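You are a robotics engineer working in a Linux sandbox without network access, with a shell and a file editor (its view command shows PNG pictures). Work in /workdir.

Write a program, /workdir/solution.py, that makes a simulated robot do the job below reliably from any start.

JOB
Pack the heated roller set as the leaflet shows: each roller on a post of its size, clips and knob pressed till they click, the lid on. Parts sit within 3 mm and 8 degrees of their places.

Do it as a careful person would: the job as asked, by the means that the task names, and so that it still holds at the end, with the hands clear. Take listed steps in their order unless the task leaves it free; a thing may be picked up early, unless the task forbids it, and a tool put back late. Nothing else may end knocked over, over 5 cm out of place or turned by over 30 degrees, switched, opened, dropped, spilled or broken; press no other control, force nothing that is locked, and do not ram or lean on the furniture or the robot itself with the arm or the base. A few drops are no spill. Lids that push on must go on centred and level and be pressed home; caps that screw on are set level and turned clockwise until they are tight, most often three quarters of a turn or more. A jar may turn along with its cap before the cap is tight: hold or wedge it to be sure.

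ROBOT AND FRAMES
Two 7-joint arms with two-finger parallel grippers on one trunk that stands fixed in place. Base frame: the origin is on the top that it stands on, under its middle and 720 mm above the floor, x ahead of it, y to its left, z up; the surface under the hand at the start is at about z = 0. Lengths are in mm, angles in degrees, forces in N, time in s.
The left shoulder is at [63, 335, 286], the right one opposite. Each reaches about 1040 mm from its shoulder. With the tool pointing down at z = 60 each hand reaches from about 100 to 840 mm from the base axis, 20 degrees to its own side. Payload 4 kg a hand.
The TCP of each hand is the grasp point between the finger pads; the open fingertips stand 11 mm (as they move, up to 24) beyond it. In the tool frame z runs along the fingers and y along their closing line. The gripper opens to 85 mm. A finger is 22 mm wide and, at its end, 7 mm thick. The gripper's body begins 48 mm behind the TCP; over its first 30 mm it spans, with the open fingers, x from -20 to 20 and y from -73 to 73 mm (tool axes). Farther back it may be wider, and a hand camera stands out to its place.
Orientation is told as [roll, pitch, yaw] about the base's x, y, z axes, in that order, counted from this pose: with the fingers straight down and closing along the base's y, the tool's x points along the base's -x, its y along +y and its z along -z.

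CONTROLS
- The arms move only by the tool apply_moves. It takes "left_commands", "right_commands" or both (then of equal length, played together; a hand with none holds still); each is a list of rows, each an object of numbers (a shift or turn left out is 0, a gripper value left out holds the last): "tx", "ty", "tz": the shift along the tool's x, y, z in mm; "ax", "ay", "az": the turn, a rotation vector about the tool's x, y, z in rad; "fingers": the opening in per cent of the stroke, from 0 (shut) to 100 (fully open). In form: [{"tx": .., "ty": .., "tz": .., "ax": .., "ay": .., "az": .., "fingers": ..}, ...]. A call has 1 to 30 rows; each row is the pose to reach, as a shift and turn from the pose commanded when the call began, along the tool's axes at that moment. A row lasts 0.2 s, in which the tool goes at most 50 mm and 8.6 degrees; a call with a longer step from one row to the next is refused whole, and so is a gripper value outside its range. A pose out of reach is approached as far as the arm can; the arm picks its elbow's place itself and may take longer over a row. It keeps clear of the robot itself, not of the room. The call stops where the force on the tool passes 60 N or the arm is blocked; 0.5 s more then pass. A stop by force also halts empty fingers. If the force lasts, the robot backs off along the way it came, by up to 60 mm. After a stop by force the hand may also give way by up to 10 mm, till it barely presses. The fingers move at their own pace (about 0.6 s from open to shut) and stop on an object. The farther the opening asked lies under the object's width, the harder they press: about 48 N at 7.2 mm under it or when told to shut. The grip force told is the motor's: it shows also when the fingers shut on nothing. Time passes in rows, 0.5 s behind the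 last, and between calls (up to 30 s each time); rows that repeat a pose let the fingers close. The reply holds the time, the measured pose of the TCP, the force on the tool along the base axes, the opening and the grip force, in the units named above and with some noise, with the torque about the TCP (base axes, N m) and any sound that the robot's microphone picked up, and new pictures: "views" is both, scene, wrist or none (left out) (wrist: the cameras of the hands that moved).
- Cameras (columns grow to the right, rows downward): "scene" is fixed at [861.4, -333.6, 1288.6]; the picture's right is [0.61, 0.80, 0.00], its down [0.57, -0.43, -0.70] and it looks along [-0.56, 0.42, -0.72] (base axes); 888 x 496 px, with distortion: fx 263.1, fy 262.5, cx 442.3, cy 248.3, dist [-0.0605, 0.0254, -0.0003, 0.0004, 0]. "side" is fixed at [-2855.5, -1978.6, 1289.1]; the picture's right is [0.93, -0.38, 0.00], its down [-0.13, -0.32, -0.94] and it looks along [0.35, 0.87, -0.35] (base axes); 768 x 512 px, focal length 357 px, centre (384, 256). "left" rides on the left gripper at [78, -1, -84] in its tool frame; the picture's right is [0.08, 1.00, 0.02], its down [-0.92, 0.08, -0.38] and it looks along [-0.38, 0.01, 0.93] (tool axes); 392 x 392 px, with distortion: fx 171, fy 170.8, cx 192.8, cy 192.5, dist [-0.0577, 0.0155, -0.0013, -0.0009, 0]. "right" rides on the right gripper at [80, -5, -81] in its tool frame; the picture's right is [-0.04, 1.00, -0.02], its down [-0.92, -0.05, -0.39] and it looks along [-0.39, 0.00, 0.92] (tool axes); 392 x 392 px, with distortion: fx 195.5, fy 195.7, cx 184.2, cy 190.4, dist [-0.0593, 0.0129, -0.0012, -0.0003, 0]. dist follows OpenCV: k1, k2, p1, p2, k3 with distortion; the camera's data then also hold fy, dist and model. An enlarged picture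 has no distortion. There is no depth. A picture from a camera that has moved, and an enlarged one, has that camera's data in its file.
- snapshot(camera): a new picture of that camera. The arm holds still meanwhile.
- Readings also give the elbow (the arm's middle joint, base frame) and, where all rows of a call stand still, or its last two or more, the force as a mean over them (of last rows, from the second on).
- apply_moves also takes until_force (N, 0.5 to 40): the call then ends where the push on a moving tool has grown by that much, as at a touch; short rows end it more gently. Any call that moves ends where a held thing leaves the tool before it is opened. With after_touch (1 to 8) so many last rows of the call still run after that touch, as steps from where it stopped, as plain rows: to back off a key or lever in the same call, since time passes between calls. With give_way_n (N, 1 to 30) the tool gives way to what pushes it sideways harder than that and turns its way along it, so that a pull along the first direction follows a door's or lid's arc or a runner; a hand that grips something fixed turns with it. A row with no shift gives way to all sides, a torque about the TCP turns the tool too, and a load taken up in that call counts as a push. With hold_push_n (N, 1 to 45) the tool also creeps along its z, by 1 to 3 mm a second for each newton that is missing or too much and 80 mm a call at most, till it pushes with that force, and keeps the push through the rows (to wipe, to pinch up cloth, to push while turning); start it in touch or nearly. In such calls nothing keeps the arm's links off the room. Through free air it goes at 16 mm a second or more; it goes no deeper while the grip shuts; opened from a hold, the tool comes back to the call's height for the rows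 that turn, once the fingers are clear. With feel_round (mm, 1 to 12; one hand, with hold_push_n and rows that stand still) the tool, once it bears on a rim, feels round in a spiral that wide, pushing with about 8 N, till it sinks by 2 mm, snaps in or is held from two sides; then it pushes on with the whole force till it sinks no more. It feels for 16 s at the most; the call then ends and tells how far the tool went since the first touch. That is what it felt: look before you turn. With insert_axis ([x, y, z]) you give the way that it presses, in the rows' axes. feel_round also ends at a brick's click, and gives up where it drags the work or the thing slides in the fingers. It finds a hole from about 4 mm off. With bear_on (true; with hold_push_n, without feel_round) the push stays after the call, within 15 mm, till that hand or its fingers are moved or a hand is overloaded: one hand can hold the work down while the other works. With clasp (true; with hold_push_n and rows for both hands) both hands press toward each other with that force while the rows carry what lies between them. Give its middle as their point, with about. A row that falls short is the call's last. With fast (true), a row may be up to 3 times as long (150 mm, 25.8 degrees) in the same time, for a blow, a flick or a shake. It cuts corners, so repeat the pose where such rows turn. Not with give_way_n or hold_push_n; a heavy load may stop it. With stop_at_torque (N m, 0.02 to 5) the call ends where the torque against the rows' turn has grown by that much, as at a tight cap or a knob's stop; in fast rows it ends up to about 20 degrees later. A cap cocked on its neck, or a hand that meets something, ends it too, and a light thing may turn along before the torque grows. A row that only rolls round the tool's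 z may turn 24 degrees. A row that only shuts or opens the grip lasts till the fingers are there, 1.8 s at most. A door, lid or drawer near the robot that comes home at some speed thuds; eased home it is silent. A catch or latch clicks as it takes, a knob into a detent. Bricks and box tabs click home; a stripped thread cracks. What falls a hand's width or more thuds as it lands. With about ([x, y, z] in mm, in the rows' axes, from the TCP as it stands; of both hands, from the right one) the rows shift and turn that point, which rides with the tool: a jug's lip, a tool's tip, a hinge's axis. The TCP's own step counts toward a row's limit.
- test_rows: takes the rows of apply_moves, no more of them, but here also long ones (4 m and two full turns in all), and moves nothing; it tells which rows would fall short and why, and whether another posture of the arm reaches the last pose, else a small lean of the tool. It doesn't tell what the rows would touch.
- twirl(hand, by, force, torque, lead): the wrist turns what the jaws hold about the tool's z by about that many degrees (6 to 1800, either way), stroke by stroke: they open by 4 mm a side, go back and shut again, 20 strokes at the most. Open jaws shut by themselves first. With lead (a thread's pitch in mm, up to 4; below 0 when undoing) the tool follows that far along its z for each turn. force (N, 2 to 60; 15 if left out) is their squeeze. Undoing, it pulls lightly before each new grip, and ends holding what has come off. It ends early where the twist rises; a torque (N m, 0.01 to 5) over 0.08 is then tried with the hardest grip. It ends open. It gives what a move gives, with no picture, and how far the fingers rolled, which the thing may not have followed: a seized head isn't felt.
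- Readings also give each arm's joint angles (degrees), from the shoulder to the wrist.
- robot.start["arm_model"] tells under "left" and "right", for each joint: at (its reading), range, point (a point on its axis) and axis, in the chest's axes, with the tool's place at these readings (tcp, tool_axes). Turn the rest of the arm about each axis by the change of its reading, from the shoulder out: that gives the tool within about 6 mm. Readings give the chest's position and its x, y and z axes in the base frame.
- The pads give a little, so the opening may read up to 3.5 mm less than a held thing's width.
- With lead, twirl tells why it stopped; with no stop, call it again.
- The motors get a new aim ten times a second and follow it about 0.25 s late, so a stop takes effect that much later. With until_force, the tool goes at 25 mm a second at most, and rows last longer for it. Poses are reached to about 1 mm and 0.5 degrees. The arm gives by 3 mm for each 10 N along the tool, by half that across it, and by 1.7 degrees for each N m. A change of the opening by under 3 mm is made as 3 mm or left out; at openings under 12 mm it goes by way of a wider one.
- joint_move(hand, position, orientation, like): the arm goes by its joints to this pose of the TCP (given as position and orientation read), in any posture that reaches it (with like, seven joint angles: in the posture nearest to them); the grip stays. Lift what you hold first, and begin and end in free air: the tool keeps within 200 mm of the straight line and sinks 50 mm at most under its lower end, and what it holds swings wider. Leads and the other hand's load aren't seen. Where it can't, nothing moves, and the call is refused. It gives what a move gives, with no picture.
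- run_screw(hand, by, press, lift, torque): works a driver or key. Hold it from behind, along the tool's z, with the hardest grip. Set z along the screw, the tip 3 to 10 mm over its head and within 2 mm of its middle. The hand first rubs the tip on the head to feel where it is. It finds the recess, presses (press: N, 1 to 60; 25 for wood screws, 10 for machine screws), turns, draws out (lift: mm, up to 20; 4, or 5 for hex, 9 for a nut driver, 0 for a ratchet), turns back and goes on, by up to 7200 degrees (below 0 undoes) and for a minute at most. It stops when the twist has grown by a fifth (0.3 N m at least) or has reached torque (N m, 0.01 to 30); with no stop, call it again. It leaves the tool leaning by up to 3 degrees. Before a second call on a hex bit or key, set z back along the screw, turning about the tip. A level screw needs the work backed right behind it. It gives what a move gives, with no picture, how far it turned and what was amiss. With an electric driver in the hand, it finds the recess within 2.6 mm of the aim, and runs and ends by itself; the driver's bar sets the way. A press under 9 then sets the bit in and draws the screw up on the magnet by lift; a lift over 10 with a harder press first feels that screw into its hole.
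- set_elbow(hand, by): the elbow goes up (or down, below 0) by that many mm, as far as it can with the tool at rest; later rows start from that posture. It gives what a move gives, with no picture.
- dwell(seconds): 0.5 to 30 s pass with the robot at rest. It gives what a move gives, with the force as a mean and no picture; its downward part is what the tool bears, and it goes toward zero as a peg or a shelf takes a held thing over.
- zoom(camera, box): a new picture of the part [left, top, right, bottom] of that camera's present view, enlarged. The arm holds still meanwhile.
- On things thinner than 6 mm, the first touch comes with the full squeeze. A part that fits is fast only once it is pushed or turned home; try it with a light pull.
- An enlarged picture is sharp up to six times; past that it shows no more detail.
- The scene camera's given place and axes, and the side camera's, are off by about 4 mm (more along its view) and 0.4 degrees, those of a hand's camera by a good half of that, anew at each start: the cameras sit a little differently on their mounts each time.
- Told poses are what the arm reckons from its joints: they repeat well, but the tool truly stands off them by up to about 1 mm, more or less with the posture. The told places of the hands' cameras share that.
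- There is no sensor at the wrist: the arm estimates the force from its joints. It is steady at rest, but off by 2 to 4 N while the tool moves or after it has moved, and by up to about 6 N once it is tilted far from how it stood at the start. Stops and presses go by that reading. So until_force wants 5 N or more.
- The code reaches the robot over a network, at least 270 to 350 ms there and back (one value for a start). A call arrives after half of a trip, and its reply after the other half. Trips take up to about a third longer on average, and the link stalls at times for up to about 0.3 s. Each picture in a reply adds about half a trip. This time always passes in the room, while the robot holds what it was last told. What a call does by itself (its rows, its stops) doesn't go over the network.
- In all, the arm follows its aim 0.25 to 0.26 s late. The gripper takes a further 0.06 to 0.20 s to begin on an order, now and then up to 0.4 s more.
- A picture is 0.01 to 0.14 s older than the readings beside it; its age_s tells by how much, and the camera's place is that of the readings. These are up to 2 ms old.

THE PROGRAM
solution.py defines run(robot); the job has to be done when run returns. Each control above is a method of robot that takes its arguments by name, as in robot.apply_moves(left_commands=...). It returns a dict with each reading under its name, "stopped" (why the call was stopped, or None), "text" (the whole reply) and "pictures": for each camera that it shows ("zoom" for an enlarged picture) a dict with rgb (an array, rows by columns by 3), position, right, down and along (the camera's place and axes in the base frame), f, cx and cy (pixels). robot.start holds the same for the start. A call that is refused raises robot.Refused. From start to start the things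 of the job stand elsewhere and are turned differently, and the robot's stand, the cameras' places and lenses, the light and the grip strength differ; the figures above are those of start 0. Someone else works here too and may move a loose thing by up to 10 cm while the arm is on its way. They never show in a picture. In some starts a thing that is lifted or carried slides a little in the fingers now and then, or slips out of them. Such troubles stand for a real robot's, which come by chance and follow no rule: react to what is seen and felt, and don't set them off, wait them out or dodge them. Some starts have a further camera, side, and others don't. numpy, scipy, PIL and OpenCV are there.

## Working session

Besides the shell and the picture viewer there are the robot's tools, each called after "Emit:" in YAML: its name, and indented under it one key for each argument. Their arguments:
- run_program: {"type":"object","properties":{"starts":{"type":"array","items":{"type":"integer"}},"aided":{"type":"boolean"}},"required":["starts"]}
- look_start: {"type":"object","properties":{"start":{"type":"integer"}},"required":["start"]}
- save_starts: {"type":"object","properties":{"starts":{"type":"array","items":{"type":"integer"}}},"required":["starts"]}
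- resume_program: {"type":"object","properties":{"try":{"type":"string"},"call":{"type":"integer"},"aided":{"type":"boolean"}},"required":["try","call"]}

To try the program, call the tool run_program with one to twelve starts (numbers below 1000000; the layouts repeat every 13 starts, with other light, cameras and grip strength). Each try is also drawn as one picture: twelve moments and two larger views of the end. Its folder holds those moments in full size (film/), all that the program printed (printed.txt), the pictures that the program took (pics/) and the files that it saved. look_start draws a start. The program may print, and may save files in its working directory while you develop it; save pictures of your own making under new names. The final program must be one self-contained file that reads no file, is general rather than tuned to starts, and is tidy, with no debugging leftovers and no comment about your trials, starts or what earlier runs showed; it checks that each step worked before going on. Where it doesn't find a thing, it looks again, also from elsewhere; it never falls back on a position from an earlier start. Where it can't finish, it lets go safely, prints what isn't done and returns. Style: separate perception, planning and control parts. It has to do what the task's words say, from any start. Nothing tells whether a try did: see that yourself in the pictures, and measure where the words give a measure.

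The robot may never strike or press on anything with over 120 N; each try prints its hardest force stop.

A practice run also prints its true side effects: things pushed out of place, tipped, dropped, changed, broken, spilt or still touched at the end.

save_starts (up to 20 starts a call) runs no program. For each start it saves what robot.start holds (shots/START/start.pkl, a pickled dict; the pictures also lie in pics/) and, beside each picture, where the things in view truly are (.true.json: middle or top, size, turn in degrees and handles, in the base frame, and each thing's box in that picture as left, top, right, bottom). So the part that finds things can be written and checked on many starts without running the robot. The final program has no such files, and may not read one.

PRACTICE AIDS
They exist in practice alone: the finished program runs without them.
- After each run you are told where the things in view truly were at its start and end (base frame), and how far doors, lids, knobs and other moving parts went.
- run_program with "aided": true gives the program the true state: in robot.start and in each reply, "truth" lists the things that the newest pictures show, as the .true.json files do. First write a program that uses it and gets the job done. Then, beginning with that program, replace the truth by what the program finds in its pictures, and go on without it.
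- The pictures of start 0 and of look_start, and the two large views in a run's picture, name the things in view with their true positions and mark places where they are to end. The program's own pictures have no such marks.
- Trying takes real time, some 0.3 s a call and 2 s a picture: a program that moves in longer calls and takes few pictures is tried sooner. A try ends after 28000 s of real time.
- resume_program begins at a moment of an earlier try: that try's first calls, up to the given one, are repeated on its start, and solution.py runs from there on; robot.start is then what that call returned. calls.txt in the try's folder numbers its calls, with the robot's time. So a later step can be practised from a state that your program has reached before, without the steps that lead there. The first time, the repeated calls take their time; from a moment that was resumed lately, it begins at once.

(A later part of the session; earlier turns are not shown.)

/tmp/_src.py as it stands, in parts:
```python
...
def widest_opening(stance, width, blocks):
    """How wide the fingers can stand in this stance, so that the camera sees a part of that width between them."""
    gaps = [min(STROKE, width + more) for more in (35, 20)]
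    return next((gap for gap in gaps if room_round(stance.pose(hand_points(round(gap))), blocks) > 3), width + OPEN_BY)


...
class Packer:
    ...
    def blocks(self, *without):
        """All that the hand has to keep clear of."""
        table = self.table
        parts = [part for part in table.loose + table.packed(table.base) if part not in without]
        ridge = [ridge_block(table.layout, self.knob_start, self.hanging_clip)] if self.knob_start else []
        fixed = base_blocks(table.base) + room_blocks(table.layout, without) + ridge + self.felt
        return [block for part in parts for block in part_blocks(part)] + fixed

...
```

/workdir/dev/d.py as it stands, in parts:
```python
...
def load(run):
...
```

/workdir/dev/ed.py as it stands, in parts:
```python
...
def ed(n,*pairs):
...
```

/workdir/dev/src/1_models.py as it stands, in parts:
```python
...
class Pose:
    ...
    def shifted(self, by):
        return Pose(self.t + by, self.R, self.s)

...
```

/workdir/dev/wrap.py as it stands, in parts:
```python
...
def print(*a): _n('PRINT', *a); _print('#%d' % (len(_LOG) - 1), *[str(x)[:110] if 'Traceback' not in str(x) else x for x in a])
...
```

```bash
cd /workdir/dev; cat src/6_job.py
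```

```text
CARRY_HEIGHT = 72.0         # over the plate: what hangs above this passes over everything
ENTRY_HEIGHT = {JUMBO: POST_HEIGHT, LARGE: POST_HEIGHT, SMALL: POST_HEIGHT,     # where a part meets its seat
                CLIP: BLOCK_HEIGHT - 6, KNOB: PIN_PROFILE[-1][1], LID: RIM_HEIGHT + 0.5}
SNAP_TRAVEL = 7.0           # from this far over its seat, a part that snaps needs a push
LOOKOUTS = ((60, 190), (30, -330), (60, -60), (60, 380), (30, -500), (170, -300))      # in the base's frame
SQUEEZE = 10.0              # how far under a part's width the fingers are sent
GRIPPED_PUSH = {CLIP: 28.0, KNOB: 15.0, LID: 12.0}      # a harder push would slide the part in the fingers
PRESSES = (25, 35, 45)      # the pushes that are tried in turn till a part clicks
SPARE_TRIES = 12            # how many setbacks and detours one seat may cost


class Packer:
    """Does the job: looks, plans and moves one part at a time, and checks each step."""

    def __init__(self, robot):
        self.arms = [Arm(robot, "left"), Arm(robot, "right")]
        self.arm = self.arms[1]
        self.troubles = (Setback, robot.Refused)
        self.table = None
        self.held = None        # the part in the fingers, in the tool frame
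        self.knob_start = self.hanging_clip = None      # these tell where the clips' ridge is
        self.lost = {}          # by kind: the arm that a part last slipped from, and where
        self.felt = []          # blocks for what the fingers met unseen since they last took a part

    @property
    def clicks(self):
        return sum(arm.clicks for arm in self.arms)

    def blocks(self, *without):
        """All that the hand has to keep clear of."""
        table = self.table
        parts = [part for part in table.loose + table.packed(table.base) if part not in without]
        ridge = [ridge_block(table.layout, self.knob_start, self.hanging_clip)] if self.knob_start else []
        fixed = base_blocks(table.base) + room_blocks(table.layout, without) + ridge + self.felt
        return [block for part in parts for block in part_blocks(part)] + fixed

    # ---- getting about ----

    def use(self, arm):
        """Lets this arm work; the other one goes out of its way."""
        if arm is not self.arm:
            self.travel(self.arm.rest)
            self.arm = arm

    def clear_height(self, *stances):
        """The height at which the hand, in these stances, and what it holds pass over everything."""
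        tops = [self.table.base.t[2] + CARRY_HEIGHT] + [part.top + 12 for part in self.table.loose]
        return max(tops) + max(28, *(overhang(stance, self.held) for stance in stances))

    def travel(self, goal, gap=None):
        """Rises clear of the table, crosses over and comes down."""
        here = self.arm.stance
        clear = self.clear_height(here, goal) if self.table else here.t[2]
        self.arm.move(*[stance.at_height(clear) for stance in (here, goal) if stance.t[2] < clear - 1], goal, gap=gap)

    def rise(self, at_least=0.0):
        here = self.arm.stance
        self.arm.move(here.at_height(max(here.t[2] + at_least, self.clear_height(here))), pace=15.0)

    # ---- looking ----

    def get_ready(self):
        """Finds the base, and calibrates each hand's camera on it."""
        for arm in reversed(self.arms):
            arm.unfold(arm.rest)
        for arm in reversed(self.arms):
            self.use(arm)
            base = self.search_base()
        self.table = Table(base)

    def search_base(self):
        for x, y in ((430, 120 + 80 * self.arm.side), (520, 100), (430, 250 * self.arm.side), (430, -100)):
            self.arm.move(self.arm.eye_at(np.array([x, y, 370.0])), gap=STROKE)
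            view = self.arm.snapshot()
            base = find_base(view, BODY_HEIGHT)
            base = base and self.calibrate_camera(view, base)
            if base:
                return base
        raise Setback(f"the {self.arm.name} camera does not find the base")

    def calibrate_camera(self, first_view, base):
        """Looks at the base from three more sides. Gives its pose if the pictures agree."""
        arm, views = self.arm, [first_view]
        for head, height in ((-90 * arm.side, 270), (0, 210), (80 * arm.side, 270)):
            arm.move(arm.eye_at(base((-20, 0, height)) + 50 * turn(Z, head) @ X, head))
            fingers = arm.pose(lattice((-PAD_HALF_WIDTH, PAD_HALF_WIDTH), (-50, 50), (-13, 11)))
            views.append(arm.zoom(np.vstack([base(lattice((-110, 70), (-112, 112))), fingers]), 6))
        fix, fitted, quality = calibrate(views, base, 0.02)
        note('free scale', fitted.s, fitted.t)
        if abs(fitted.s - 1) < 0.012:       # so small a difference cannot be told from the camera's own error
            fix, fitted, quality = calibrate(views, base, 0.0)
        if quality < 0.5:
            return None
        arm.mount.fix = fix
        note('cal', arm.name, fitted.t, fitted.yaw, quality, mount=arm)
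        return fitted

    def look_from(self, place, arm=None):
        """A picture from high up, taken by this hand or else by the nearer one."""
        self.use(arm or self.arms[int(place[1] < 60)])
        self.travel(self.arm.eye_at(place), STROKE)
        self.arm.keep_posture()
        return self.arm.snapshot()

    def look_for_base(self):
        """Finds the base again, which may have been moved."""
        table = self.table
        for x, y in ((40, 0), (40, -130), (40, 130), (120, 0)):
            view = self.look_from(table.layout((x, y, 310)))
            if table.track_base(view, 3.0) or table.regain_base(view):
                return
        raise Setback("the base is not to be seen")

    def lookouts(self, kind, thoroughly):
        """Pictures in which to look for this kind; first of where one fell, was last seen or is to be expected."""
        if thoroughly and kind in self.lost:
            arm, place = self.lost[kind]
            yield self.look_from(np.r_[place[:2] + (10, 0), self.table.base.t[2] + 210 + 80 * (kind is LID)], arm)
        places, known = [self.table.layout((x, y, 290)) for x, y in LOOKOUTS], self.table.candidates(kind)
        if known:
            places[:2] = sorted(places[:2], key=lambda place: np.linalg.norm(place - known[0].pose.t))
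        elif not kind.bore:
            places[:2] = places[1::-1]
        yield from map(self.look_from, places)

    def search(self, kind, thoroughly):
        """The loose parts of this kind. A thorough search goes on till none is missing, and gives a stray one alone."""
        table = self.table
        wanted = sum(other is kind for other, _ in table.free_seats()) if thoroughly else 1
        for view in self.lookouts(kind, thoroughly):
            table.survey(view)
            note('survey', ' '.join(p.kind.name[:2] + ('' if p.upright else '_') for p in table.loose))
            self.knob_start = self.knob_start or next((k.pose for k in table.candidates(KNOB) if k.pose.t[1] < 0), None)
            if len(table.candidates(kind)) >= wanted:
                break
            for place in table.sightings(view, kind)[:2 * thoroughly]:
                stray, _ = self.examine(kind, place)
                if stray:
                    return [stray]
        if not table.candidates(kind):
            table.phantoms.clear()
            raise Setback(f"no loose {kind.name} is to be seen")
        return table.candidates(kind)

    def examine(self, kind, place):
        """Looks closely for a part at this place, from three sides unless it plainly stands there.

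        Gives the part or None, and the picture from above.
        """
        table, views = self.table, []
        height = max(table.base.t[2], place[2] - 55) + 190
        around = place + (kind.radius + 95 * (kind is LID)) * lattice((-0.7, 0.7), (-0.7, 0.7), (-0.3, 0.3))
        for aside in (0, -80, 80):
            self.travel(self.arm.eye_at(np.r_[place[:2] + (10, aside), height]), STROKE)
            views.append(self.arm.zoom(around, 45 if aside else 32))
            part = None if aside else table.standing_at(views[0], kind, place)
            if part:
                break
        else:
            part = table.stray_at(views, kind, place)
        if part:
            table.loose.append(part)
        else:
            table.phantoms.append((kind, place))
        return part, views[0]

    def look_closer(self, part):
        """Gives the part as it is seen from close by, and the picture."""
        self.table.loose.remove(part)
        seen, view = self.examine(part.kind, part.pose.t)
        if seen is None:
            raise Setback(f"the {part.kind.name} is not where it seemed to be")
        return seen, view

    def look_at_held(self):
        """Measures how the part sits in the fingers now. Gives it in the base frame."""
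        kind = self.held.kind
        if not self.arm.gripping:
            raise Setback(f"the {kind.name} has left the fingers")
        part = Part(kind, self.arm.pose @ self.held.pose)
        view = self.arm.zoom(part.extent, 14)
        seen, quality = find_held(view, part)
        note('held', (seen.pose.t - part.pose.t) @ view.tool.R, Rotation.from_matrix(seen.pose.R @ part.pose.R.T).as_rotvec(degrees=True) @ view.tool.R, quality, truth=seen)
        if quality < 0.4:
            raise Setback(f"the {kind.name} is not to be seen in the fingers")
        self.held = Part(kind, view.tool.inverse @ seen.pose)
        return seen

    def sees_seated(self, kind, index):
        seat = self.table.seat(kind, index)
        return is_seated(self.arm.zoom(Part(kind, seat).extent, 20), kind, seat)

    # ---- taking and carrying ----

    def grasp_for(self, part, goal, *ignored):
        return grasp_planner(self.arm.shoulder, part, self.blocks(part, *ignored))(goal)

    def take(self, part, first_view, goal):
        """Grasps the part, which that picture showed, so that it can be set down at the goal."""
        arm, kind, grasp = self.arm, part.kind, self.grasp_for(part, goal)
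        if grasp is None:
            raise Setback(f"there is no room to grasp the {kind.name}")
        stance = grasp.stance
        hover = stance.at_height(part.top + overhang(stance) + 13)
        self.travel(hover, widest_opening(hover, grasp.width, self.blocks(part)))
        turns = bool(kind.jaws) or not part.upright
        seen, quality = fit_part([first_view, arm.zoom(part.extent, 12)], part, (3, 3, 4, 0, 0, 4 * turns), 3.0)
        note('take', part.kind.name, seen.pose.t, seen.pose.t - part.pose.t, seen.pose.yaw, seen.pose.tilt, quality, 'grasp', stance.head, stance.lean, grasp.merit, truth=seen)
        if quality < (0.3 if part.upright else 0.15):
            raise Setback(f"the {kind.name} has moved")
        if kind is CLIP and seen.pose.tilt < 1 and 2.5 < seen.footprint[0, 2] - table_level(self.table.base) < 8:
            self.hanging_clip = seen.pose
        stance = replace(stance.shifted(seen.pose.t - part.pose.t), head=stance.head + wrap(seen.pose.yaw - part.pose.yaw))
        arm.move(stance.at_height(hover.t[2] - 7), gap=grasp.width + OPEN_BY, pace=3.0)
        if arm.feel_down([(stance, 4.0)]) > 2.5:
            self.felt += fingertip_blocks(arm.stance, arm.gap)
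            raise Setback(f"the fingers met something beside the {kind.name}")
        arm.ease_off()
        arm.grip(grasp.width - SQUEEZE)
        note('gripped', arm.gap - grasp.width, arm.reading('grasp_force'), arm.reading('contact_force'))
        if not (arm.gripping and (-5 if part.upright else -9) < arm.gap - grasp.width < 4):
            arm.grip(grasp.width + OPEN_BY)
            raise Setback(f"the fingers did not get hold of the {kind.name}")
        self.table.loose.remove(part)
        self.held, self.felt = squared_up(Part(kind, arm.pose.inverse @ seen.pose)), []

    def aim(self, goal, head=None):
        """The stance that sets the held part at the goal; with head, the one nearest to that heading."""
        stances = placing_stances(self.held, goal)
        if head is None:
            stance = best_stance(self.arm.shoulder, stances, self.arm.gap + RELEASE_BY, blocks_near(self.blocks(), goal.t))[1]
        else:
            stance = min(stances, key=lambda stance: abs(stance.head - head), default=None)
        if stance is None:
            raise Setback(f"the {self.held.kind.name} cannot be set down as it is held")
        return stance

    def carry_over(self, stance, *by_way_of):
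        """Lifts the held part and carries it, over these places, to high over this stance."""
        here = self.arm.stance
        high = max(self.clear_height(here, stance), here.t[2] + 15)
        stops = [here, here] + [replace(stance, t=place) for place in by_way_of] + [stance]
        self.arm.move(here.shifted(8 * Z), *[stop.at_height(high) for stop in stops], pace=25.0)

    def let_go(self):
        self.arm.ease_off()
        self.arm.grip(self.arm.gap + 1 + RELEASE_BY)
        self.held = None
        self.rise(35)

    # ---- setting parts aside and standing them up ----

    def spot_for(self, part, shun=None):
        return plan_spot(self.arm.shoulder, self.table.layout, part, self.blocks(part), shun)

    def lower_onto_mat(self, stance):
        self.arm.move(stance.at_height(self.clear_height(stance)))
        self.arm.feel_down([(stance.shifted(5 * Z), 5.0), (stance.shifted(-2 * Z), 1.5)])
        self.table.loose.append(Part(self.held.kind, self.arm.pose @ self.held.pose))
        self.let_go()

    def set_aside(self, part, shun=None):
        """Moves a part to a free spot of the mat, and rights it on the way if it has fallen and there is room."""
        part, view = self.look_closer(part)
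        spot = self.spot_for(part, shun)
        if spot is None:
            raise Setback(f"there is no room to move the {part.kind.name}")
        note('aside', part.kind.name, part.pose.t, part.pose.tilt, spot.t, spot.tilt)
        self.take(part, view, spot)
        self.carry_over(self.aim(spot))
        self.look_at_held()
        self.lower_onto_mat(self.aim(spot, self.arm.stance.head))

    def put_down(self):
        """Sets what the fingers hold down on the mat: upright if that can be done, else as it hangs."""
        here, layout = self.arm.stance, self.table.layout
        part = Part(self.held.kind, here.pose @ self.held.pose)
        place = (free_places(self.arm.shoulder, layout, part, self.blocks()) + [layout((60, -200, -BODY_HEIGHT))])[0]
        try:
            stance = self.aim(rests_at(place, part, layout, True)[0])
        except Setback:
            stance = replace(here, t=place + overhang(here, self.held) * Z)
        self.carry_over(stance)
        self.lower_onto_mat(stance)

    def in_the_way(self, part, goal):
        """The nearest loose parts, as few as will do, without which the part can be brought to the goal."""
        others = sorted((other for other in self.table.loose if other is not part), key=lambda o: apart(o.pose, part.pose))
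        crowd = next((others[:n] for n in range(1, 7) if self.grasp_for(part, goal, *others[:n])), [])
        for other in crowd[:-1]:
            fewer = [one for one in crowd if one is not other]
            crowd = fewer if self.grasp_for(part, goal, *fewer) else crowd
        return crowd

    def clear_the_way(self, parts, seat):
        """Moves one of these parts to where it can be grasped better, or else a part that keeps the hand from it."""
        for arm, part in product(sorted(self.arms, key=lambda arm: arm is not self.arm), parts):
            if plan_spot(arm.shoulder, self.table.layout, part, self.blocks(part)):
                self.use(arm)
                return self.set_aside(part)
        for part in parts:
            for other in self.in_the_way(part, seat if part.upright else Spot(part.pose.t, part.pose.R, part.pose.s)):
                if self.spot_for(other, part.pose):
                    return self.set_aside(other, part.pose)
        self.felt = []
        self.set_aside(parts[0])

    # ---- packing ----

    def line_up(self, index):
        """From high over its seat, brings the held part to just over it. Gives the stance that seats it."""
        arm, table, kind = self.arm, self.table, self.held.kind
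        part = self.look_at_held()
        span = 70 + 50 * (kind is LID)
        around = table.seat(kind, index)(kind.foot * Z) + lattice((-span, span), (-span, span), (20,))
        if not table.track_base(arm.zoom(around, 0), 1.5, part.pieces):
            raise Setback("the base is not where it was")
        stance = self.aim(table.seat(kind, index), arm.stance.head)
        above = stance.shifted((ENTRY_HEIGHT[kind] + 6) * Z)
        if arm.feel_down([(stance.at_height(self.clear_height(stance) - 5), 5.0), (above, 5.0)], 10.0) > 3:
            raise Setback(f"something is in the way over the {kind.name}'s place")
        self.look_at_held()
        note('place', stance.head, stance.lean, table.seat(kind, index).t)
        return self.aim(table.seat(kind, index), stance.head)

    def press_till_click(self):
        before = self.clicks
        for force in PRESSES:
            stopped = self.arm.press(force, 6)
            note('pressed', force, self.clicks, self.arm.pose.t, self.arm.reading('contact_force'))
            if stopped or self.clicks > before:
                return

    def insert(self, index):
        """Lowers the held part into its seat, pushing no harder than the grip bears. Tells whether it went in."""
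        arm, kind, clicks = self.arm, self.held.kind, self.clicks
        stance, entry = self.line_up(index), ENTRY_HEIGHT[kind]
        heights = ((entry + 3, 1.5), (max(entry - 5, 3), 2.0), (3, 5.0), (-1, 1.5))
        caught = SNAP_TRAVEL if kind.snaps else 2.0
        for _ in range(2):
            legs = [(stance.shifted(z * Z), pace) for z, pace in heights if stance.t[2] + z < arm.pose.t[2]]
            if not legs or arm.feel_down(legs, 10.0) < caught + 1:
                break
            arm.press(12, 4, feel_round=3)
            stance = replace(stance, t=np.r_[arm.pose.t[:2], stance.t[2]])
        went_in = arm.pose.t[2] - stance.t[2] < caught
        if went_in and kind in GRIPPED_PUSH and self.clicks == clicks:
            arm.press(min(GRIPPED_PUSH[kind], 0.72 * float(arm.reading("grasp_force"))), 6)
        arm.ease_off()
        return fits_seat(self.look_at_held(), self.table.seat(kind, index)) if kind is LID else went_in

    def push_home(self, kind, index):
        """Presses on a part in its seat with the fingertips."""
        arm, part = self.arm, Part(kind, self.table.seat(kind, index))
        gap = 2 * kind.bore
        stances = [bringing(fingertip(gap) * Z, part.pose(kind.top * Z), head) for head in jaw_heads(part)[0]]
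        stance = best_stance(arm.shoulder, stances, gap, [])[1]
        if stance is None:
            raise Setback(f"the {kind.name} is out of reach")
        self.travel(stance.at_height(part.top + overhang(stance) + 55), gap)
        if arm.feel_down([(stance.shifted(8 * Z), 5.0), (stance.shifted(-1 * Z), 1.5)]) < SNAP_TRAVEL + 1 and kind.snaps:
            self.press_till_click()
        arm.ease_off()
        self.rise(35)
        arm.grip(STROKE)

    def pack_one(self, kind, index, thoroughly):
        """Fills this seat, or does a step that has to come before that."""
        seat, parts, clicks = self.table.seat(kind, index), self.search(kind, thoroughly), self.clicks
        grasps = {part: self.grasp_for(part, seat) for part in parts if part.upright}
        if not any(grasps.values()):
            return self.clear_the_way(parts, seat)
        part, view = self.look_closer(max((part for part in grasps if grasps[part]), key=lambda p: grasps[p].merit))
        if not (part.upright and self.grasp_for(part, seat)):
            return self.clear_the_way([part], seat)
        self.take(part, view, seat)
        rail_end = [self.table.base((RAIL_X, BODY_Y[0] - 10, 0))]       # a clip that fell among the rollers would be lost
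        for by_way_of in (rail_end * (kind is CLIP), [], []):
            self.carry_over(self.aim(self.table.seat(kind, index)), *by_way_of)
            if self.insert(index):
                break
        else:
            raise Setback(f"the {kind.name} does not go into its place")
        self.let_go()
        if (kind.snaps and self.clicks == clicks) or not self.sees_seated(kind, index):
            self.push_home(kind, index)
            if not self.sees_seated(kind, index):
                raise Setback(f"the {kind.name} does not sit in its place")
        self.table.filled.append((kind, index))

    def check_clicks(self):
        """Presses on the clips and the knob once more if fewer of them were heard to click than are packed."""
        snapping = [(kind, index) for kind, index in self.table.filled if kind.snaps]
        for kind, index in reversed(snapping):
            if self.clicks < len(snapping):
                self.push_home(kind, index)

    def free_the_hand(self):
        """After a setback: gets the hand empty and clear of the table."""
        self.arm.ease_off()
        if self.held and not self.arm.gripping:
            self.lost[self.held.kind], self.held = (self.arm, self.arm.pose.t), None
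        self.rise()
        if self.held:
            self.rise(60)
            self.arm.keep_posture()
            self.put_down()

    def fill(self, kind, index):
        """Keeps at one seat till it is filled. Tells whether it is."""
        troubled = False
        for attempt in range(1 + SPARE_TRIES):
            note('=====', kind.name, index, self.arm.reply['clock'])
            try:
                if troubled:
                    self.free_the_hand()
                    self.look_for_base()
                troubled = False
                self.pack_one(kind, index, attempt > 0)
                if kind is KNOB:
                    self.check_clicks()
            except self.troubles as trouble:
                print(f"Setback with the {kind.name}: {trouble}")
                troubled = True
            if (kind, index) in self.table.filled:
                return True
        return False

    def withdraw(self):
        """Sets down what is still held and takes the hand away from the work."""
        for _ in range(3):
            with suppress(*self.troubles):
                self.free_the_hand()
                self.rise(30)
                return self.travel(self.arm.rest, STROKE)


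def run(robot):
    packer = Packer(robot)
    try:
        packer.get_ready()
    except packer.troubles as trouble:
        print(f"Nothing is packed: {trouble}")
        return
    for kind, index in packer.table.free_seats():
        if not packer.fill(kind, index):
            break
    packer.withdraw()
    left = [kind.name for kind, _ in packer.table.free_seats()]
    print("Not packed: " + ", ".join(left) if left else "The set is packed.")
```

```bash
cd /workdir/dev; for f in build.sh wrap.py exp3.py exp_r.py mkresume.py strays.py fake.py ed.py d.py n.sh calls.py; do echo "#### $f"; cat $f; done; ls ../runs
```

```text
#### build.sh
#!/bin/bash
cd /workdir
if [ "$1" = final ]; then cat dev/src/*.py | grep -v '^ *note(' > solution.py; else cat dev/src/*.py $1 dev/wrap.py > solution.py; fi
python -m pyflakes solution.py 2>/dev/null; python -c "import solution"; wc -l solution.py
#### wrap.py


# ---- development wrapper ----
import pickle as _pk, traceback as _tb, time as _time
np.set_printoptions(precision=2, suppress=True, linewidth=200)
_LOG = []
_NOTES = []
_print = print
def _n(*a): _NOTES.append(' '.join(map(str, a)))
def print(*a): _n('PRINT', *a); _print('#%d' % (len(_LOG) - 1), *[str(x)[:110] if 'Traceback' not in str(x) else x for x in a])
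def note(*a, mount=None, truth=None):
    a = list(a)
    if mount: _LOG[0][1][mount.name] = (mount.mount.fix.t, mount.mount.fix.R)
    if truth is not None and _LOG[-1][2].get('truth'):
        T = [t for t in _LOG[-1][2]['truth'] if 'centre' in t]
        d = [truth.pose.t - t['centre'] - 34.5 * Z * ('lid' in t['name']) for t in T]
        j = int(np.argmin(np.linalg.norm(d, axis=1)))
        if np.linalg.norm(d[j]) < 25: a += ['| vs truth', d[j], T[j].get('yaw'), T[j].get('tilt')]
    _n('#%d' % (len(_LOG) - 1), *[round(float(x), 3) if isinstance(x, (float, np.floating)) else x for x in a])
class _Proxy:
    def __init__(s, r): s.r = r; s.start = r.start; s.Refused = r.Refused; _LOG.append(('start', {}, _pack(r.start)))
    def __getattr__(s, n):
        def f(**kw):
            try: a = getattr(s.r, n)(**kw)
            except s.r.Refused as e:
                _LOG.append((n, kw, {'refused': str(e)})); print('REFUSED', n, e); raise
            _LOG.append((n, kw, _pack(a)))
            ex = [l for l in a['text'].split('\n') if not l.startswith(('stops so far', 'left_', 'right_', 'chest', 'clock', 'left joints', 'right joints', 'taken')) and 'times; it has' not in l]
            if ex: _n('   #%d %.0fs' % (len(_LOG) - 1, a.get('clock', 0)), ' | '.join(ex)[:420])
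            return a
        return f
def _pack(a):
    a = dict(a)
    a['pictures'] = {k: {**p, 'rgb': cv2.imencode('.png', p['rgb'])[1]} for k, p in a.get('pictures', {}).items() if k not in ('scene', 'side')}
    return a
_run = run
def run(robot):
    try: _run(_Proxy(robot))
    except Exception: print(_tb.format_exc())
    open('notes.txt', 'w').write('\n'.join(_NOTES) + '\n')
    _pk.dump(_LOG, open('log.pkl', 'wb'))
#### exp3.py


# ---- practice only: lets parts go in mid-carry, to exercise the recovery ----
import random as _random
_DROP = {JUMBO: 0.3, LARGE: 0.3, SMALL: 0.3, CLIP: 0.5, KNOB: 1.0, LID: 1.0}
_SEED = 1
_carry, _fill = Packer.carry_over, Packer.fill
def _dropping(self, stance, *via):
    if not hasattr(self, 'rng'):
        self.rng, self.tried = _random.Random(int(abs(self.table.layout.t[:2] / 3).round() @ (1, 1000)) + _SEED), set()
    key = (self.held.kind, len(self.table.filled))
    drop = key not in self.tried and self.rng.random() < _DROP[self.held.kind]
    self.tried.add(key)
    if not drop: return _carry(self, stance, *via)
    arm, real = self.arm, self.arm.robot
    class Once:
        def apply_moves(s, **kw):
            rows = kw[arm.name + '_commands']
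            k = self.rng.randint(3, len(rows) - 1)
            rows = rows[:k + 2]
            for r in rows[k:]: r['fingers'] = min(100, 100 * (arm.gap + 5) / STROKE)
            note('DROP', key[0].name, 'row', k, 'of', len(kw[arm.name + '_commands']))
            arm.robot = real
            arm.reply = real.apply_moves(**{arm.name + '_commands': rows})
            arm.aim = arm.pose
            raise Setback('DROP row %d' % k)
    arm.robot = Once()
    try: _carry(self, stance, *via)
    finally: arm.robot = real
Packer.carry_over = _dropping
SPARE_TRIES = 7
def run(robot):
    packer = Packer(robot)
    packer.get_ready()
    failed = set()
    for kind, index in packer.table.free_seats():
        if kind not in failed and not packer.fill(kind, index):
            failed.add(kind); print('GAVE UP', kind.name)
            with suppress(*packer.troubles): packer.free_the_hand()
    packer.withdraw()
    print('left', [kind.name for kind, _ in packer.table.free_seats()])
#### exp_r.py


SPARE_TRIES = 6
def run(robot):
    packer = Packer(robot)
    for arm in packer.arms: arm.mount.fix = Pose(*map(np.array, {'right': ([-2.139769672051304, -1.0222388557464406, -6.46294856209383], [[0.9999988798199221, -0.0003237942622265474, -0.0014613405413694343], [0.00031495843958405113, 0.9999816939253923, -0.0060425669450523975], [0.0014632703384663836, 0.006042099914752672, 0.9999806757475554]]), 'left': ([0.12434566339015066, -1.6507735967862947, 0.05668350936639367], [[0.9999978941905745, 0.0013310319016063504, 0.001562039850255943], [-0.0013307560852053558, 0.9999990987727353, -0.000177600563401806], [-0.0015622748345186716, 0.00017552149537280434, 0.9999987642440097]])}[arm.name]))
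    for arm in packer.arms: note('mount', mount=arm)
    packer.arm = packer.arms[1]
    packer.table = Table(Pose(np.array([378.2849671903809, 162.89903423195705, 48.52266779711614]), np.array([[0.9991943211960631, -0.04013363289734081, -4.307686253799166e-13], [0.04013363289734078, 0.9991943211960631, -6.204006279584305e-13], [4.553204952808102e-13, 6.026124744478456e-13, 0.9999999999999994]])))
    packer.table.filled = [(JUMBO, 0), (JUMBO, 1), (JUMBO, 2), (LARGE, 0), (LARGE, 1), (LARGE, 2), (LARGE, 3), (SMALL, 0), (SMALL, 1), (SMALL, 2), (SMALL, 3), (CLIP, 0), (CLIP, 1), (CLIP, 2)]
    packer.knob_start = Pose(np.array([361.91991730494766, -353.7125744673392, 21.322667820411294]))
    packer.lost[CLIP] = (packer.arm, np.array([275.0, 130.0, 150]))
    _LOG[0][2]['state'] = (packer.table.base.t, packer.table.base.R, [(k.name, i) for k, i in packer.table.filled])
    _search = packer.search
    packer.search = lambda kind, thoroughly: _search(kind, True)
    packer.rise(20)
    print('result', packer.fill(CLIP, 3))
    packer.withdraw()
#### mkresume.py
# usage: mkresume.py RUN CALL SIDE KIND INDEX [lostx losty] [unfilled e.g. JUMBO:3]; writes exp_r.py (practice only)
exec(open('/workdir/dev/fake.py').read())
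run,call,side,kind,index=sys.argv[1:6];call=int(call)
P,T,L,V=fake(run,call,side)
rest=sys.argv[6:];lost=[float(a) for a in rest if ':' not in a];un=[(eval(a.split(':')[0]),int(a.split(':')[1])) for a in rest if ':' in a]
names={JUMBO:'JUMBO',LARGE:'LARGE',SMALL:'SMALL',CLIP:'CLIP',KNOB:'KNOB',LID:'LID'}
fix={n:(t.tolist(),R.tolist()) for n,(t,R) in L[0][1].items()}
ks=None
for i in sorted(V):
    if V[i].kind=='snapshot' and V[i].name=='right' and V[i].camera.t[1]<-100:
        T.survey(V[i]);ks=T.candidates(KNOB)[0].pose.t.tolist();break
open('/workdir/dev/exp_r.py','w').write(f'''

SPARE_TRIES = 6
def run(robot):
    packer = Packer(robot)
    for arm in packer.arms: arm.mount.fix = Pose(*map(np.array, {fix}[arm.name]))
    for arm in packer.arms: note('mount', mount=arm)
    packer.arm = packer.arms[{int(side=='right')}]
    packer.table = Table(Pose(np.array({T.base.t.tolist()}), np.array({T.base.R.tolist()})))
    packer.table.filled = [{', '.join('(%s, %d)'%(names[k],i) for k,i in T.filled if (k,i) not in un)}]
    packer.knob_start = {'Pose(np.array(%s))'%ks if ks else None}
    {'packer.lost[%s] = (packer.arm, np.array(%s))'%(kind,lost+[150]) if lost else ''}
    _LOG[0][2]['state'] = (packer.table.base.t, packer.table.base.R, [(k.name, i) for k, i in packer.table.filled])
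    _search = packer.search
    packer.search = lambda kind, thoroughly: _search(kind, True)
    packer.rise(20)
    print('result', packer.fill({kind}, {index}))
    packer.withdraw()
''')
#### strays.py
# offline check of stray fits: python strays.py KIND run...
exec(open('/workdir/dev/fake.py').read())
note=lambda *a,**k:None
kind=eval(sys.argv[1]);ims=[]
for run in sys.argv[2:]:
    seen=[];P=None
    for l in open('/workdir/runs/%s/notes.txt'%run):
        m=re.match(r'#(\d+) stray %s \[([^\]]*)\]'%kind.name,l)
        if not m: continue
        i=int(m[1]);p=np.array(m[2].split(),float)
        if P is None: L,V,M=load(run)
        tr=[t for t in L[i][2].get('truth',[]) if kind.name.split()[0] in t['name'] and np.linalg.norm(p-t['centre'])<20+40*(kind is LID)]
        if not tr or sum(np.linalg.norm(np.subtract(tr[0]['centre'],s))<1.8 for s in seen)>=2: continue
        seen.append(tr[0]['centre']);P,T,L,V=fake(run,i,'right')
        vs=[V[j] for j in sorted(V) if j<=i][-3:]
        t=time.time();part=T.stray_at(vs,kind,p)
        print(run,i,tr[0]['tilt'],part and (part.pose.t-tr[0]['centre']-34.5*(kind is LID)*part.pose.R[:,2],round(part.pose.tilt),round(wrap(part.pose.yaw+90-tr[0]['yaw'],180))),getattr(fit_stray,'last',''),'%.1fs'%(time.time()-t))
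        if part: ims+=[draw(v,[part_edges(v,kind,part.pose)],k=1,texts=[str(i)]) for v in vs]
if ims: sheet(ims[:18],6,scale=0.8)
#### fake.py
exec(open('/workdir/dev/d.py').read())
import re
def fake(run,upto,side='left'):
    L,V,M=load(run)
    class R: start=L[0][2];Refused=KeyError
    P=Packer(R);P.arm=P.arms[side=='right']
    if 'state' in L[0][2]:
        t,Rm,fl=L[0][2]['state'];P.table=T=Table(Pose(t,Rm));T.filled=[([k for k in LEAFLET_ORDER if k.name==n][0],i) for n,i in fl]
        return P,T,L,V
    zs=sorted(V)[4:8]
    cam=[V[i].camera for i in zs]
    f,b,q=calibrate([V[i] for i in zs],find_base(V[zs[0]],36),0)
    P.table=T=Table(b)
    cur=None
    for l in open('/workdir/runs/%s/notes.txt'%run):
        m=re.match(r'#(\d+) ===== (.*) (\d) ',l)
        if m and int(m[1])<=upto: cur=(m[2],int(m[3]))
    for k,i in T.free_seats():
        if (k.name,i)==cur: break
        T.filled.append((k,i))
    return P,T,L,V
def show(parts): return [(p.kind.name[:2],p.pose.t.round().tolist(),round(p.pose.tilt)) for p in parts]
#### ed.py
import glob
def ed(n,*pairs):
    p=glob.glob('/workdir/dev/src/%d_*.py'%n)[0];s=open(p).read()
    for a,b in zip(pairs[::2],pairs[1::2]):
        if isinstance(a,tuple):
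            i=s.index(a[0]);j=s.index(a[1],i+1) if a[1] else len(s);s=s[:i]+b+s[j:]
        else:
            assert s.count(a)==1,(s.count(a),a);s=s.replace(a,b)
    open(p,'w').write(s)
#### d.py
import pickle,glob,sys,os,time,json
src=''.join(open(f).read() for f in sorted(glob.glob('/workdir/dev/src/*.py')))
open('/tmp/_src.py','w').write(src)
exec(compile(src,'/tmp/_src.py','exec'))
note=lambda *a,**k:print(*[round(float(x),3) if isinstance(x,(float,np.floating)) else x for x in a])
np.set_printoptions(precision=2, suppress=True, linewidth=200)
def toolpose(r,n):
    return Pose(np.array(r[n+'_position'],float),Rotation.from_euler('xyz',r[n+'_orientation'],degrees=True).as_matrix()@TOOL_DOWN)
def load(run):
    L=pickle.load(open(glob.glob('/workdir/runs/%s/log.pkl'%run)[0],'rb'))
    st=L[0][2]
    for n,kw,r in L[1:3]:
        if n=='snapshot': st['pictures'].setdefault(kw['camera'],r['pictures'][kw['camera']])
    M={n:Mount(toolpose(st,n).inverse@camera_pose(st['pictures'][n])) for n in('left','right')}
    V={};last=st
    for n,(t,R) in L[0][1].items(): M[n].fix=Pose(t,R)
    for i,(n,kw,r) in enumerate(L):
        if n=='mount': M[kw['name']].fix=Pose(kw['t'],kw['R']);continue
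        if 'left_finger_gap' in r: last=r
        if n in('snapshot','zoom') and 'pictures' in r:
            p=dict(list(r['pictures'].values())[0]);p['rgb']=cv2.imdecode(p['rgb'],1)
            v=View(p,M[kw['camera']],last[kw['camera']+'_finger_gap']);v.name=kw['camera'];v.kind=n;v.last=last;v.box=kw.get('box');V[i]=v
    return L,V,M
def draw(v,edges=(),k=2,reach=None,texts=()):
    im=cv2.resize(v.rgb.astype(np.uint8)[...,::-1],None,fx=k,fy=k,interpolation=cv2.INTER_CUBIC)
    cols=[(0,0,255),(0,255,0),(255,0,0),(0,255,255)]
    for j,e in enumerate(edges):
        for p in v.project(e[0]):
            cv2.circle(im,tuple(np.rint(((np.clip(p,-999,999)+.5)*k-.5)*8).astype(int).tolist()),6,cols[j%4],-1,cv2.LINE_AA,3)
    im=im[::-1,::-1].copy()
    for j,t in enumerate(texts): cv2.putText(im,t,(3,12+13*j),0,0.42,(0,0,0),3);cv2.putText(im,t,(3,12+13*j),0,0.42,(0,255,255),1)
    return im
def sheet(ims,cols,out='/tmp/m.png',scale=1):
    H=max(i.shape[0] for i in ims);W=max(i.shape[1] for i in ims)
    M=np.zeros(((len(ims)+cols-1)//cols*H,cols*W,3),np.uint8)
    for k,i in enumerate(ims): M[k//cols*H:k//cols*H+i.shape[0],k%cols*W:k%cols*W+i.shape[1]]=i
    cv2.imwrite(out,M if scale==1 else cv2.resize(M,None,fx=scale,fy=scale,interpolation=cv2.INTER_AREA))
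rv=lambda R:Rotation.from_matrix(R).as_rotvec(degrees=True)
#### n.sh
n () 
{ 
    awk -v a=$2 -v b=$3 '{s=$0; sub(/^ *#/,"",s); if($1!="PRINT")k=s+0; if(k>=a&&k<=b)print}' $1/notes.txt | grep -v " ease " | cut -c1-${4:-170}
}
#### calls.py
import pickle,glob,sys
L=pickle.load(open(glob.glob('/workdir/runs/%s/log.pkl'%sys.argv[1])[0],'rb'))
for rng in sys.argv[2:]:
  a,b=map(int,rng.split('-'))
  for i in range(a,min(b+1,len(L))):
    n,kw,r=L[i];h='left' if 'left_commands' in kw else 'right'
    print(i,n[:5],{k[:10]:(v if 'comm' not in k else (len(v),{a:round(b,2) for a,b in v[-1].items() if abs(b)>.005})) for k,v in kw.items() if k not in('insert_axis','box')},*[r.get(h+'_'+k,'') for k in('position','orientation','contact_force','finger_gap')],r.get('clock',''),r.get('heard',''),r.get('stopped') or '')
002_start1
003_start0
004_start0
005_start0
006_start0
007_start11
007_start12
007_start2
009_start11
010_start11
011_start11
011_start2
011_start5
012_start1
012_start11
012_start3
012_start4
012_start6
012_start7
013_start11
013_start3
013_start4
013_start7
014_start0
014_start2
014_start5
014_start8
015_start0
```

```bash
cd /workdir/dev; python - <<'E'
from ed import ed
ed(6,"widest_opening(hover, grasp.width, self.blocks(part))","widest_opening(hover.shifted(-11 * Z), grasp.width, self.blocks(part))")
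E
./build.sh; cp -r src src_bak3
```

```text
1959 solution.py
```

Emit:
run_program:
  starts: [9,10,14,19]
  aided: true

```text
start 9: the program ran to its end; ended at 710 s after 396 calls; force stops 0; side effects: none; picture: runs/016_start9/film.png
truly, at the start (base frame, mm): jumbo heated roller middle [350.0, 384.0, 35.0], turned -68.0 degrees; jumbo heated roller middle [386.0, 295.0, 35.0], turned -62.0 degrees; jumbo heated roller middle [454.0, 389.0, 35.0], turned -138.0 degrees; jumbo heated roller middle [505.0, 397.0, 35.0], turned -150.0 degrees; large heated roller middle [327.0, 308.0, 35.0], turned 98.0 degrees; large heated roller middle [398.0, 383.0, 35.0], turned 40.0 degrees; large heated roller middle [441.0, 285.0, 35.0], turned 128.0 degrees; large heated roller middle [530.0, 285.0, 35.0], turned -49.0 degrees; small heated roller middle [359.0, 343.0, 35.0], turned 77.0 degrees; small heated roller middle [415.0, 337.0, 35.0], turned 49.0 degrees; small heated roller middle [459.0, 347.0, 35.0], turned -178.0 degrees; small heated roller middle [504.0, 343.0, 35.0], turned -161.0 degrees; roller set lid middle [442.0, -264.0, 51.0], turned 87.0 degrees; butterfly clip middle [323.0, -164.0, 22.0], turned 75.0 degrees; butterfly clip middle [314.0, -213.0, 22.0], turned 99.0 degrees; butterfly clip middle [331.0, -258.0, 26.0], turned 86.0 degrees
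truly, at the end (base frame, mm): jumbo heated roller middle [439.0, 151.0, 71.0], turned 6.0 degrees; jumbo heated roller middle [435.0, 94.0, 71.0], turned -34.0 degrees; jumbo heated roller middle [441.0, 207.0, 71.0], turned -69.0 degrees; jumbo heated roller middle [432.0, 39.0, 71.0], turned -151.0 degrees; large heated roller middle [382.0, 42.0, 71.0], turned 99.0 degrees; large heated roller middle [385.0, 97.0, 71.0], turned 55.0 degrees; large heated roller middle [391.0, 210.0, 71.0], turned 88.0 degrees; large heated roller middle [388.0, 153.0, 71.0], turned -78.0 degrees; small heated roller middle [338.0, 44.0, 71.0], turned 74.0 degrees; small heated roller middle [342.0, 100.0, 71.0], turned 50.0 degrees; small heated roller middle [345.0, 156.0, 71.0], turned -176.0 degrees; small heated roller middle [347.0, 212.0, 71.0], turned -158.0 degrees; roller set lid middle [392.0, 126.0, 87.0], turned 87.0 degrees; butterfly clip middle [294.0, 229.0, 64.0], turned 87.0 degrees; butterfly clip middle [287.0, 96.0, 64.0], turned 87.0 degrees; butterfly clip middle [289.0, 140.0, 64.0], turned 87.0 degrees
#237 Setback with the small roller: stopped in row 5 (left hand): the held thing left the tool; the commanded pose 
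#396 The set is packed.

start 10: the program ran to its end; ended at 708 s after 408 calls; force stops 0; side effects: none; picture: runs/016_start10/film.png
truly, at the start (base frame, mm): jumbo heated roller middle [260.0, 423.0, 39.0], turned 88.0 degrees; jumbo heated roller middle [312.0, 329.0, 39.0], turned -154.0 degrees; jumbo heated roller middle [381.0, 429.0, 39.0], turned 140.0 degrees; jumbo heated roller middle [444.0, 408.0, 39.0], turned 77.0 degrees; large heated roller middle [234.0, 318.0, 39.0], turned -10.0 degrees; large heated roller middle [323.0, 433.0, 39.0], turned -107.0 degrees; large heated roller middle [375.0, 311.0, 39.0], turned 71.0 degrees; large heated roller middle [446.0, 299.0, 39.0], turned 83.0 degrees; small heated roller middle [264.0, 358.0, 39.0], turned -38.0 degrees; small heated roller middle [325.0, 378.0, 39.0], turned -11.0 degrees; small heated roller middle [391.0, 365.0, 39.0], turned -8.0 degrees; small heated roller middle [428.0, 363.0, 39.0], turned 31.0 degrees; roller set lid middle [377.0, -255.0, 55.0], turned 87.0 degrees; butterfly clip middle [262.0, -157.0, 31.0], turned -90.0 degrees; butterfly clip middle [261.0, -205.0, 31.0], turned -90.0 degrees; butterfly clip middle [261.0, -254.0, 31.0], turned -90.0 degrees
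truly, at the end (base frame, mm): jumbo heated roller middle [351.0, 230.0, 75.0], turned 47.0 degrees; jumbo heated roller middle [350.0, 118.0, 75.0], turned -143.0 degrees; jumbo heated roller middle [350.0, 62.0, 75.0], turned 140.0 degrees; jumbo heated roller middle [351.0, 174.0, 75.0], turned -4.0 degrees; large heated roller middle [301.0, 230.0, 75.0], turned -11.0 degrees; large heated roller middle [300.0, 62.0, 75.0], turned -108.0 degrees; large heated roller middle [300.0, 119.0, 75.0], turned 50.0 degrees; large heated roller middle [301.0, 174.0, 75.0], turned 133.0 degrees; small heated roller middle [257.0, 231.0, 75.0], turned -38.0 degrees; small heated roller middle [256.0, 63.0, 75.0], turned -12.0 degrees; small heated roller middle [257.0, 119.0, 75.0], turned -8.0 degrees; small heated roller middle [257.0, 175.0, 75.0], turned 30.0 degrees; roller set lid middle [306.0, 146.0, 91.0], turned 90.0 degrees; butterfly clip middle [203.0, 246.0, 68.0], turned -91.0 degrees; butterfly clip middle [203.0, 201.0, 68.0], turned -90.0 degrees; butterfly clip middle [202.0, 157.0, 68.0], turned -91.0 degrees
#408 The set is packed.

start 14: the program ran to its end; ended at 807 s after 435 calls; force stops 0; side effects: none; picture: runs/016_start14/film.png
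truly, at the start (base frame, mm): jumbo heated roller middle [238.0, 438.0, 37.0], turned 168.0 degrees; jumbo heated roller middle [286.0, 331.0, 37.0], turned 121.0 degrees; jumbo heated roller middle [366.0, 429.0, 37.0], turned 161.0 degrees; jumbo heated roller middle [426.0, 436.0, 37.0], turned -50.0 degrees; large heated roller middle [235.0, 339.0, 37.0], turned -76.0 degrees; large heated roller middle [306.0, 440.0, 37.0], turned -121.0 degrees; large heated roller middle [356.0, 317.0, 37.0], turned -107.0 degrees; large heated roller middle [400.0, 331.0, 37.0], turned 155.0 degrees; small heated roller middle [247.0, 386.0, 37.0], turned -8.0 degrees; small heated roller middle [317.0, 384.0, 37.0], turned -74.0 degrees; small heated roller middle [381.0, 388.0, 37.0], turned -84.0 degrees; small heated roller middle [432.0, 384.0, 37.0], turned 53.0 degrees; roller set lid middle [372.0, -250.0, 52.0], turned 90.0 degrees; butterfly clip middle [255.0, -153.0, 28.0], turned -90.0 degrees; butterfly clip middle [255.0, -202.0, 28.0], turned -90.0 degrees; butterfly clip middle [255.0, -250.0, 28.0], turned -90.0 degrees
truly, at the end (base frame, mm): jumbo heated roller middle [340.0, 237.0, 73.0], turned 88.0 degrees; jumbo heated roller middle [340.0, 181.0, 73.0], turned 73.0 degrees; jumbo heated roller middle [341.0, 69.0, 73.0], turned -179.0 degrees; jumbo heated roller middle [341.0, 125.0, 73.0], turned 20.0 degrees; large heated roller middle [290.0, 237.0, 73.0], turned -97.0 degrees; large heated roller middle [290.0, 125.0, 73.0], turned -115.0 degrees; large heated roller middle [291.0, 181.0, 73.0], turned -127.0 degrees; large heated roller middle [291.0, 69.0, 73.0], turned 156.0 degrees; small heated roller middle [245.0, 237.0, 73.0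], turned -10.0 degrees; small heated roller middle [247.0, 68.0, 73.0], turned -68.0 degrees; small heated roller middle [246.0, 124.0, 73.0], turned -77.0 degrees; small heated roller middle [246.0, 180.0, 73.0], turned 105.0 degrees; roller set lid middle [372.0, -250.0, 52.0], turned 90.0 degrees; butterfly clip middle [192.0, 250.0, 65.0], turned -89.0 degrees; butterfly clip middle [192.0, 162.0, 65.0], turned -90.0 degrees; butterfly clip middle [192.0, 206.0, 65.0], turned -89.0 degrees
#334 REFUSED apply_moves row 27 steps farther than a row can; nothing moved
#334 Setback with the knob: row 27 steps farther than a row can; nothing moved
#342 REFUSED apply_moves row 27 steps farther than a row can; nothing moved
#342 Setback with the knob: row 27 steps farther than a row can; nothing moved
#350 REFUSED apply_moves row 27 steps farther than a row can; nothing moved
#350 Setback with the knob: row 27 steps farther than a row can; nothing moved
#358 REFUSED apply_moves row 27 steps farther than a row can; nothing moved
#358 Setback with the knob: row 27 steps farther than a row can; nothing moved
#367 REFUSED apply_moves row 27 steps farther than a row can; nothing moved
#367 Setback with the knob: row 27 steps farther than a row can; nothing moved
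#375 REFUSED apply_moves row 27 steps farther than a row can; nothing moved
#375 Setback with the knob: row 27 steps farther than a row can; nothing moved
#383 REFUSED apply_moves row 27 steps farther than a row can; nothing moved
#383 Setback with the knob: row 27 steps farther than a row can; nothing moved
#391 REFUSED apply_moves row 27 steps farther than a row can; nothing moved
#391 Setback with the knob: row 27 steps farther than a row can; nothing moved
#399 REFUSED apply_moves row 27 steps farther than a row can; nothing moved
#399 Setback with the knob: row 27 steps farther than a row can; nothing moved
#407 REFUSED apply_moves row 27 steps farther than a row can; nothing moved
#407 Setback with the knob: row 27 steps farther than a row can; nothing moved
#415 REFUSED apply_moves row 27 steps farther than a row can; nothing moved
#415 Setback with the knob: row 27 steps farther than a row can; nothing moved
#423 REFUSED apply_moves row 27 steps farther than a row can; nothing moved
#423 Setback with the knob: row 27 steps farther than a row can; nothing moved
#432 REFUSED apply_moves row 27 steps farther than a row can; nothing moved
#432 Setback with the knob: row 27 steps farther than a row can; nothing moved
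#435 Not packed: knob, lid

start 19: the program ran to its end; ended at 708 s after 395 calls; force stops 0; side effects: none; picture: runs/016_start19/film.png
truly, at the start (base frame, mm): jumbo heated roller middle [257.0, 428.0, 36.0], turned 161.0 degrees; jumbo heated roller middle [315.0, 327.0, 36.0], turned 3.0 degrees; jumbo heated roller middle [354.0, 433.0, 36.0], turned -140.0 degrees; jumbo heated roller middle [415.0, 426.0, 36.0], turned 108.0 degrees; large heated roller middle [234.0, 312.0, 36.0], turned 159.0 degrees; large heated roller middle [310.0, 421.0, 36.0], turned -128.0 degrees; large heated roller middle [370.0, 323.0, 36.0], turned -59.0 degrees; large heated roller middle [413.0, 323.0, 36.0], turned -136.0 degrees; small heated roller middle [236.0, 360.0, 36.0], turned 51.0 degrees; small heated roller middle [290.0, 368.0, 36.0], turned 88.0 degrees; small heated roller middle [348.0, 364.0, 36.0], turned 125.0 degrees; small heated roller middle [420.0, 366.0, 36.0], turned 137.0 degrees; roller set lid middle [370.0, -249.0, 51.0], turned 90.0 degrees; butterfly clip middle [240.0, -145.0, 22.0], turned 85.0 degrees; butterfly clip middle [256.0, -200.0, 27.0], turned -90.0 degrees; butterfly clip middle [237.0, -238.0, 22.0], turned -86.0 degrees
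truly, at the end (base frame, mm): jumbo heated roller middle [345.0, 232.0, 72.0], turned 120.0 degrees; jumbo heated roller middle [345.0, 119.0, 72.0], turned -36.0 degrees; jumbo heated roller middle [345.0, 64.0, 72.0], turned -141.0 degrees; jumbo heated roller middle [346.0, 176.0, 72.0], turned 78.0 degrees; large heated roller middle [296.0, 232.0, 72.0], turned -153.0 degrees; large heated roller middle [295.0, 64.0, 72.0], turned -128.0 degrees; large heated roller middle [295.0, 120.0, 72.0], turned -49.0 degrees; large heated roller middle [295.0, 175.0, 72.0], turned -165.0 degrees; small heated roller middle [251.0, 233.0, 72.0], turned 52.0 degrees; small heated roller middle [251.0, 177.0, 72.0], turned 88.0 degrees; small heated roller middle [251.0, 121.0, 72.0], turned 124.0 degrees; small heated roller middle [250.0, 64.0, 72.0], turned 137.0 degrees; roller set lid middle [300.0, 148.0, 87.0], turned 89.0 degrees; butterfly clip middle [197.0, 247.0, 64.0], turned 90.0 degrees; butterfly clip middle [197.0, 158.0, 64.0], turned -90.0 degrees; butterfly clip middle [196.0, 113.0, 64.0], turned -90.0 degrees
#395 The set is packed.
```

```bash
cd /workdir/runs; . ../dev/n.sh; n 016_start14 318 343; cd ../dev; python calls.py 016_start14 330-335; python - <<'E'
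import pickle,numpy as np
from scipy.spatial.transform import Rotation as R
np.set_printoptions(precision=2,suppress=True)
L=pickle.load(open('/workdir/runs/016_start14/log.pkl','rb'))
rows=L[334][1]['right_commands']
A=np.array([[r[k] for k in ('tx','ty','tz','ax','ay','az')] for r in rows])
for i in range(1,len(A)):
    print(i+1,A[i],np.linalg.norm(A[i,:3]-A[i-1,:3]).round(1),np.degrees((R.from_rotvec(A[i,3:])*R.from_rotvec(A[i-1,3:]).inv()).magnitude()).round(1)) if i>22 else 0
E
```

```text
#319 held [-0.01  0.26 -0.03] [-0.08 -0.06  0.23] 0.907
#320 base [0.11 0.52 0.41] 0.358 0.918
#321 felt [ 0.28  0.26 -0.71] [ 0.4 -1.   1.2]
#322 held [0.12 0.2  0.21] [ 0.03 -0.13 -0.01] 0.854
#322 place 0.662 15.644 [192.53 116.87  65.39]
#323 felt [-0.29  0.33  2.29] [ 0.  -2.3  7.3]
   #324 584s heard: snap
#329 seated? 0.962 0.745
#329 fits? clip [-0.03  0.33 -0.04] 0.0 -0.0 -0.044
#329 ===== knob 0 589.7
#330 drift [ 68.7  -6.8  27.3 122.6   3.6  63.2 -43.5]
#332 survey kn li
PRINT REFUSED apply_moves row 27 steps farther than a row can; nothing moved
PRINT Setback with the knob: row 27 steps farther than a row can; nothing moved
#334 ===== knob 0 445.8
#337 base [ 0.43 -0.03  0.31] -0.183 0.969
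#340 survey kn li
PRINT REFUSED apply_moves row 27 steps farther than a row can; nothing moved
PRINT Setback with the knob: row 27 steps farther than a row can; nothing moved
#342 ===== knob 0 608.8
330 apply {'right_comm': (10, {'tx': 19.12, 'ty': 294.7, 'tz': -120.14, 'ay': 0.26, 'az': 0.01, 'fingers': 100.0})} [251.0, -178.0, 254.7] [-0.1, 0.3, 179.7] [1.5, -0.3, 1.1] 85.2 593.0  
331 joint {'hand': 'right', 'position': [251.0, -178.0, 254.7], 'orientatio': [1.2722218725854067e-14, 0.30000091382487903, 179.70052359691476], 'like': [40.04939784632574, -5.319502684974687, 0.0, 121.84136444000755, 0.21751103286275117, 63.24966771880474, -40.44638958913586]} [251.0, -177.6, 254.3] [0.1, 0.2, 179.8] [1.5, -1.0, 1.5] 85.2 595.5  
332 snaps {'camera': 'right'}       
333 apply {'right_comm': (10, {'tx': 80.81, 'ty': 301.58, 'tz': -44.88, 'ay': -0.01, 'az': -0.01})} [330.5, -479.3, 300.0] [0.1, 0.2, 179.8] [1.0, -1.2, 2.1] 85.2 600.7  
334 apply {'left_comma': (27, {'tx': -135.52, 'ty': 838.68, 'tz': 150.45, 'fingers': 100.0})}       
335 apply {'left_comma': (1, {'tx': 0.45, 'ty': -0.68})} [331.1, 481.2, 299.4] [0.2, -0.1, 179.8] [0.1, -0.4, -1.0] 28.4 602.0  Traceback (most recent call last):
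  File "<stdin>", line 5, in <module>
KeyError: 'right_commands'
```

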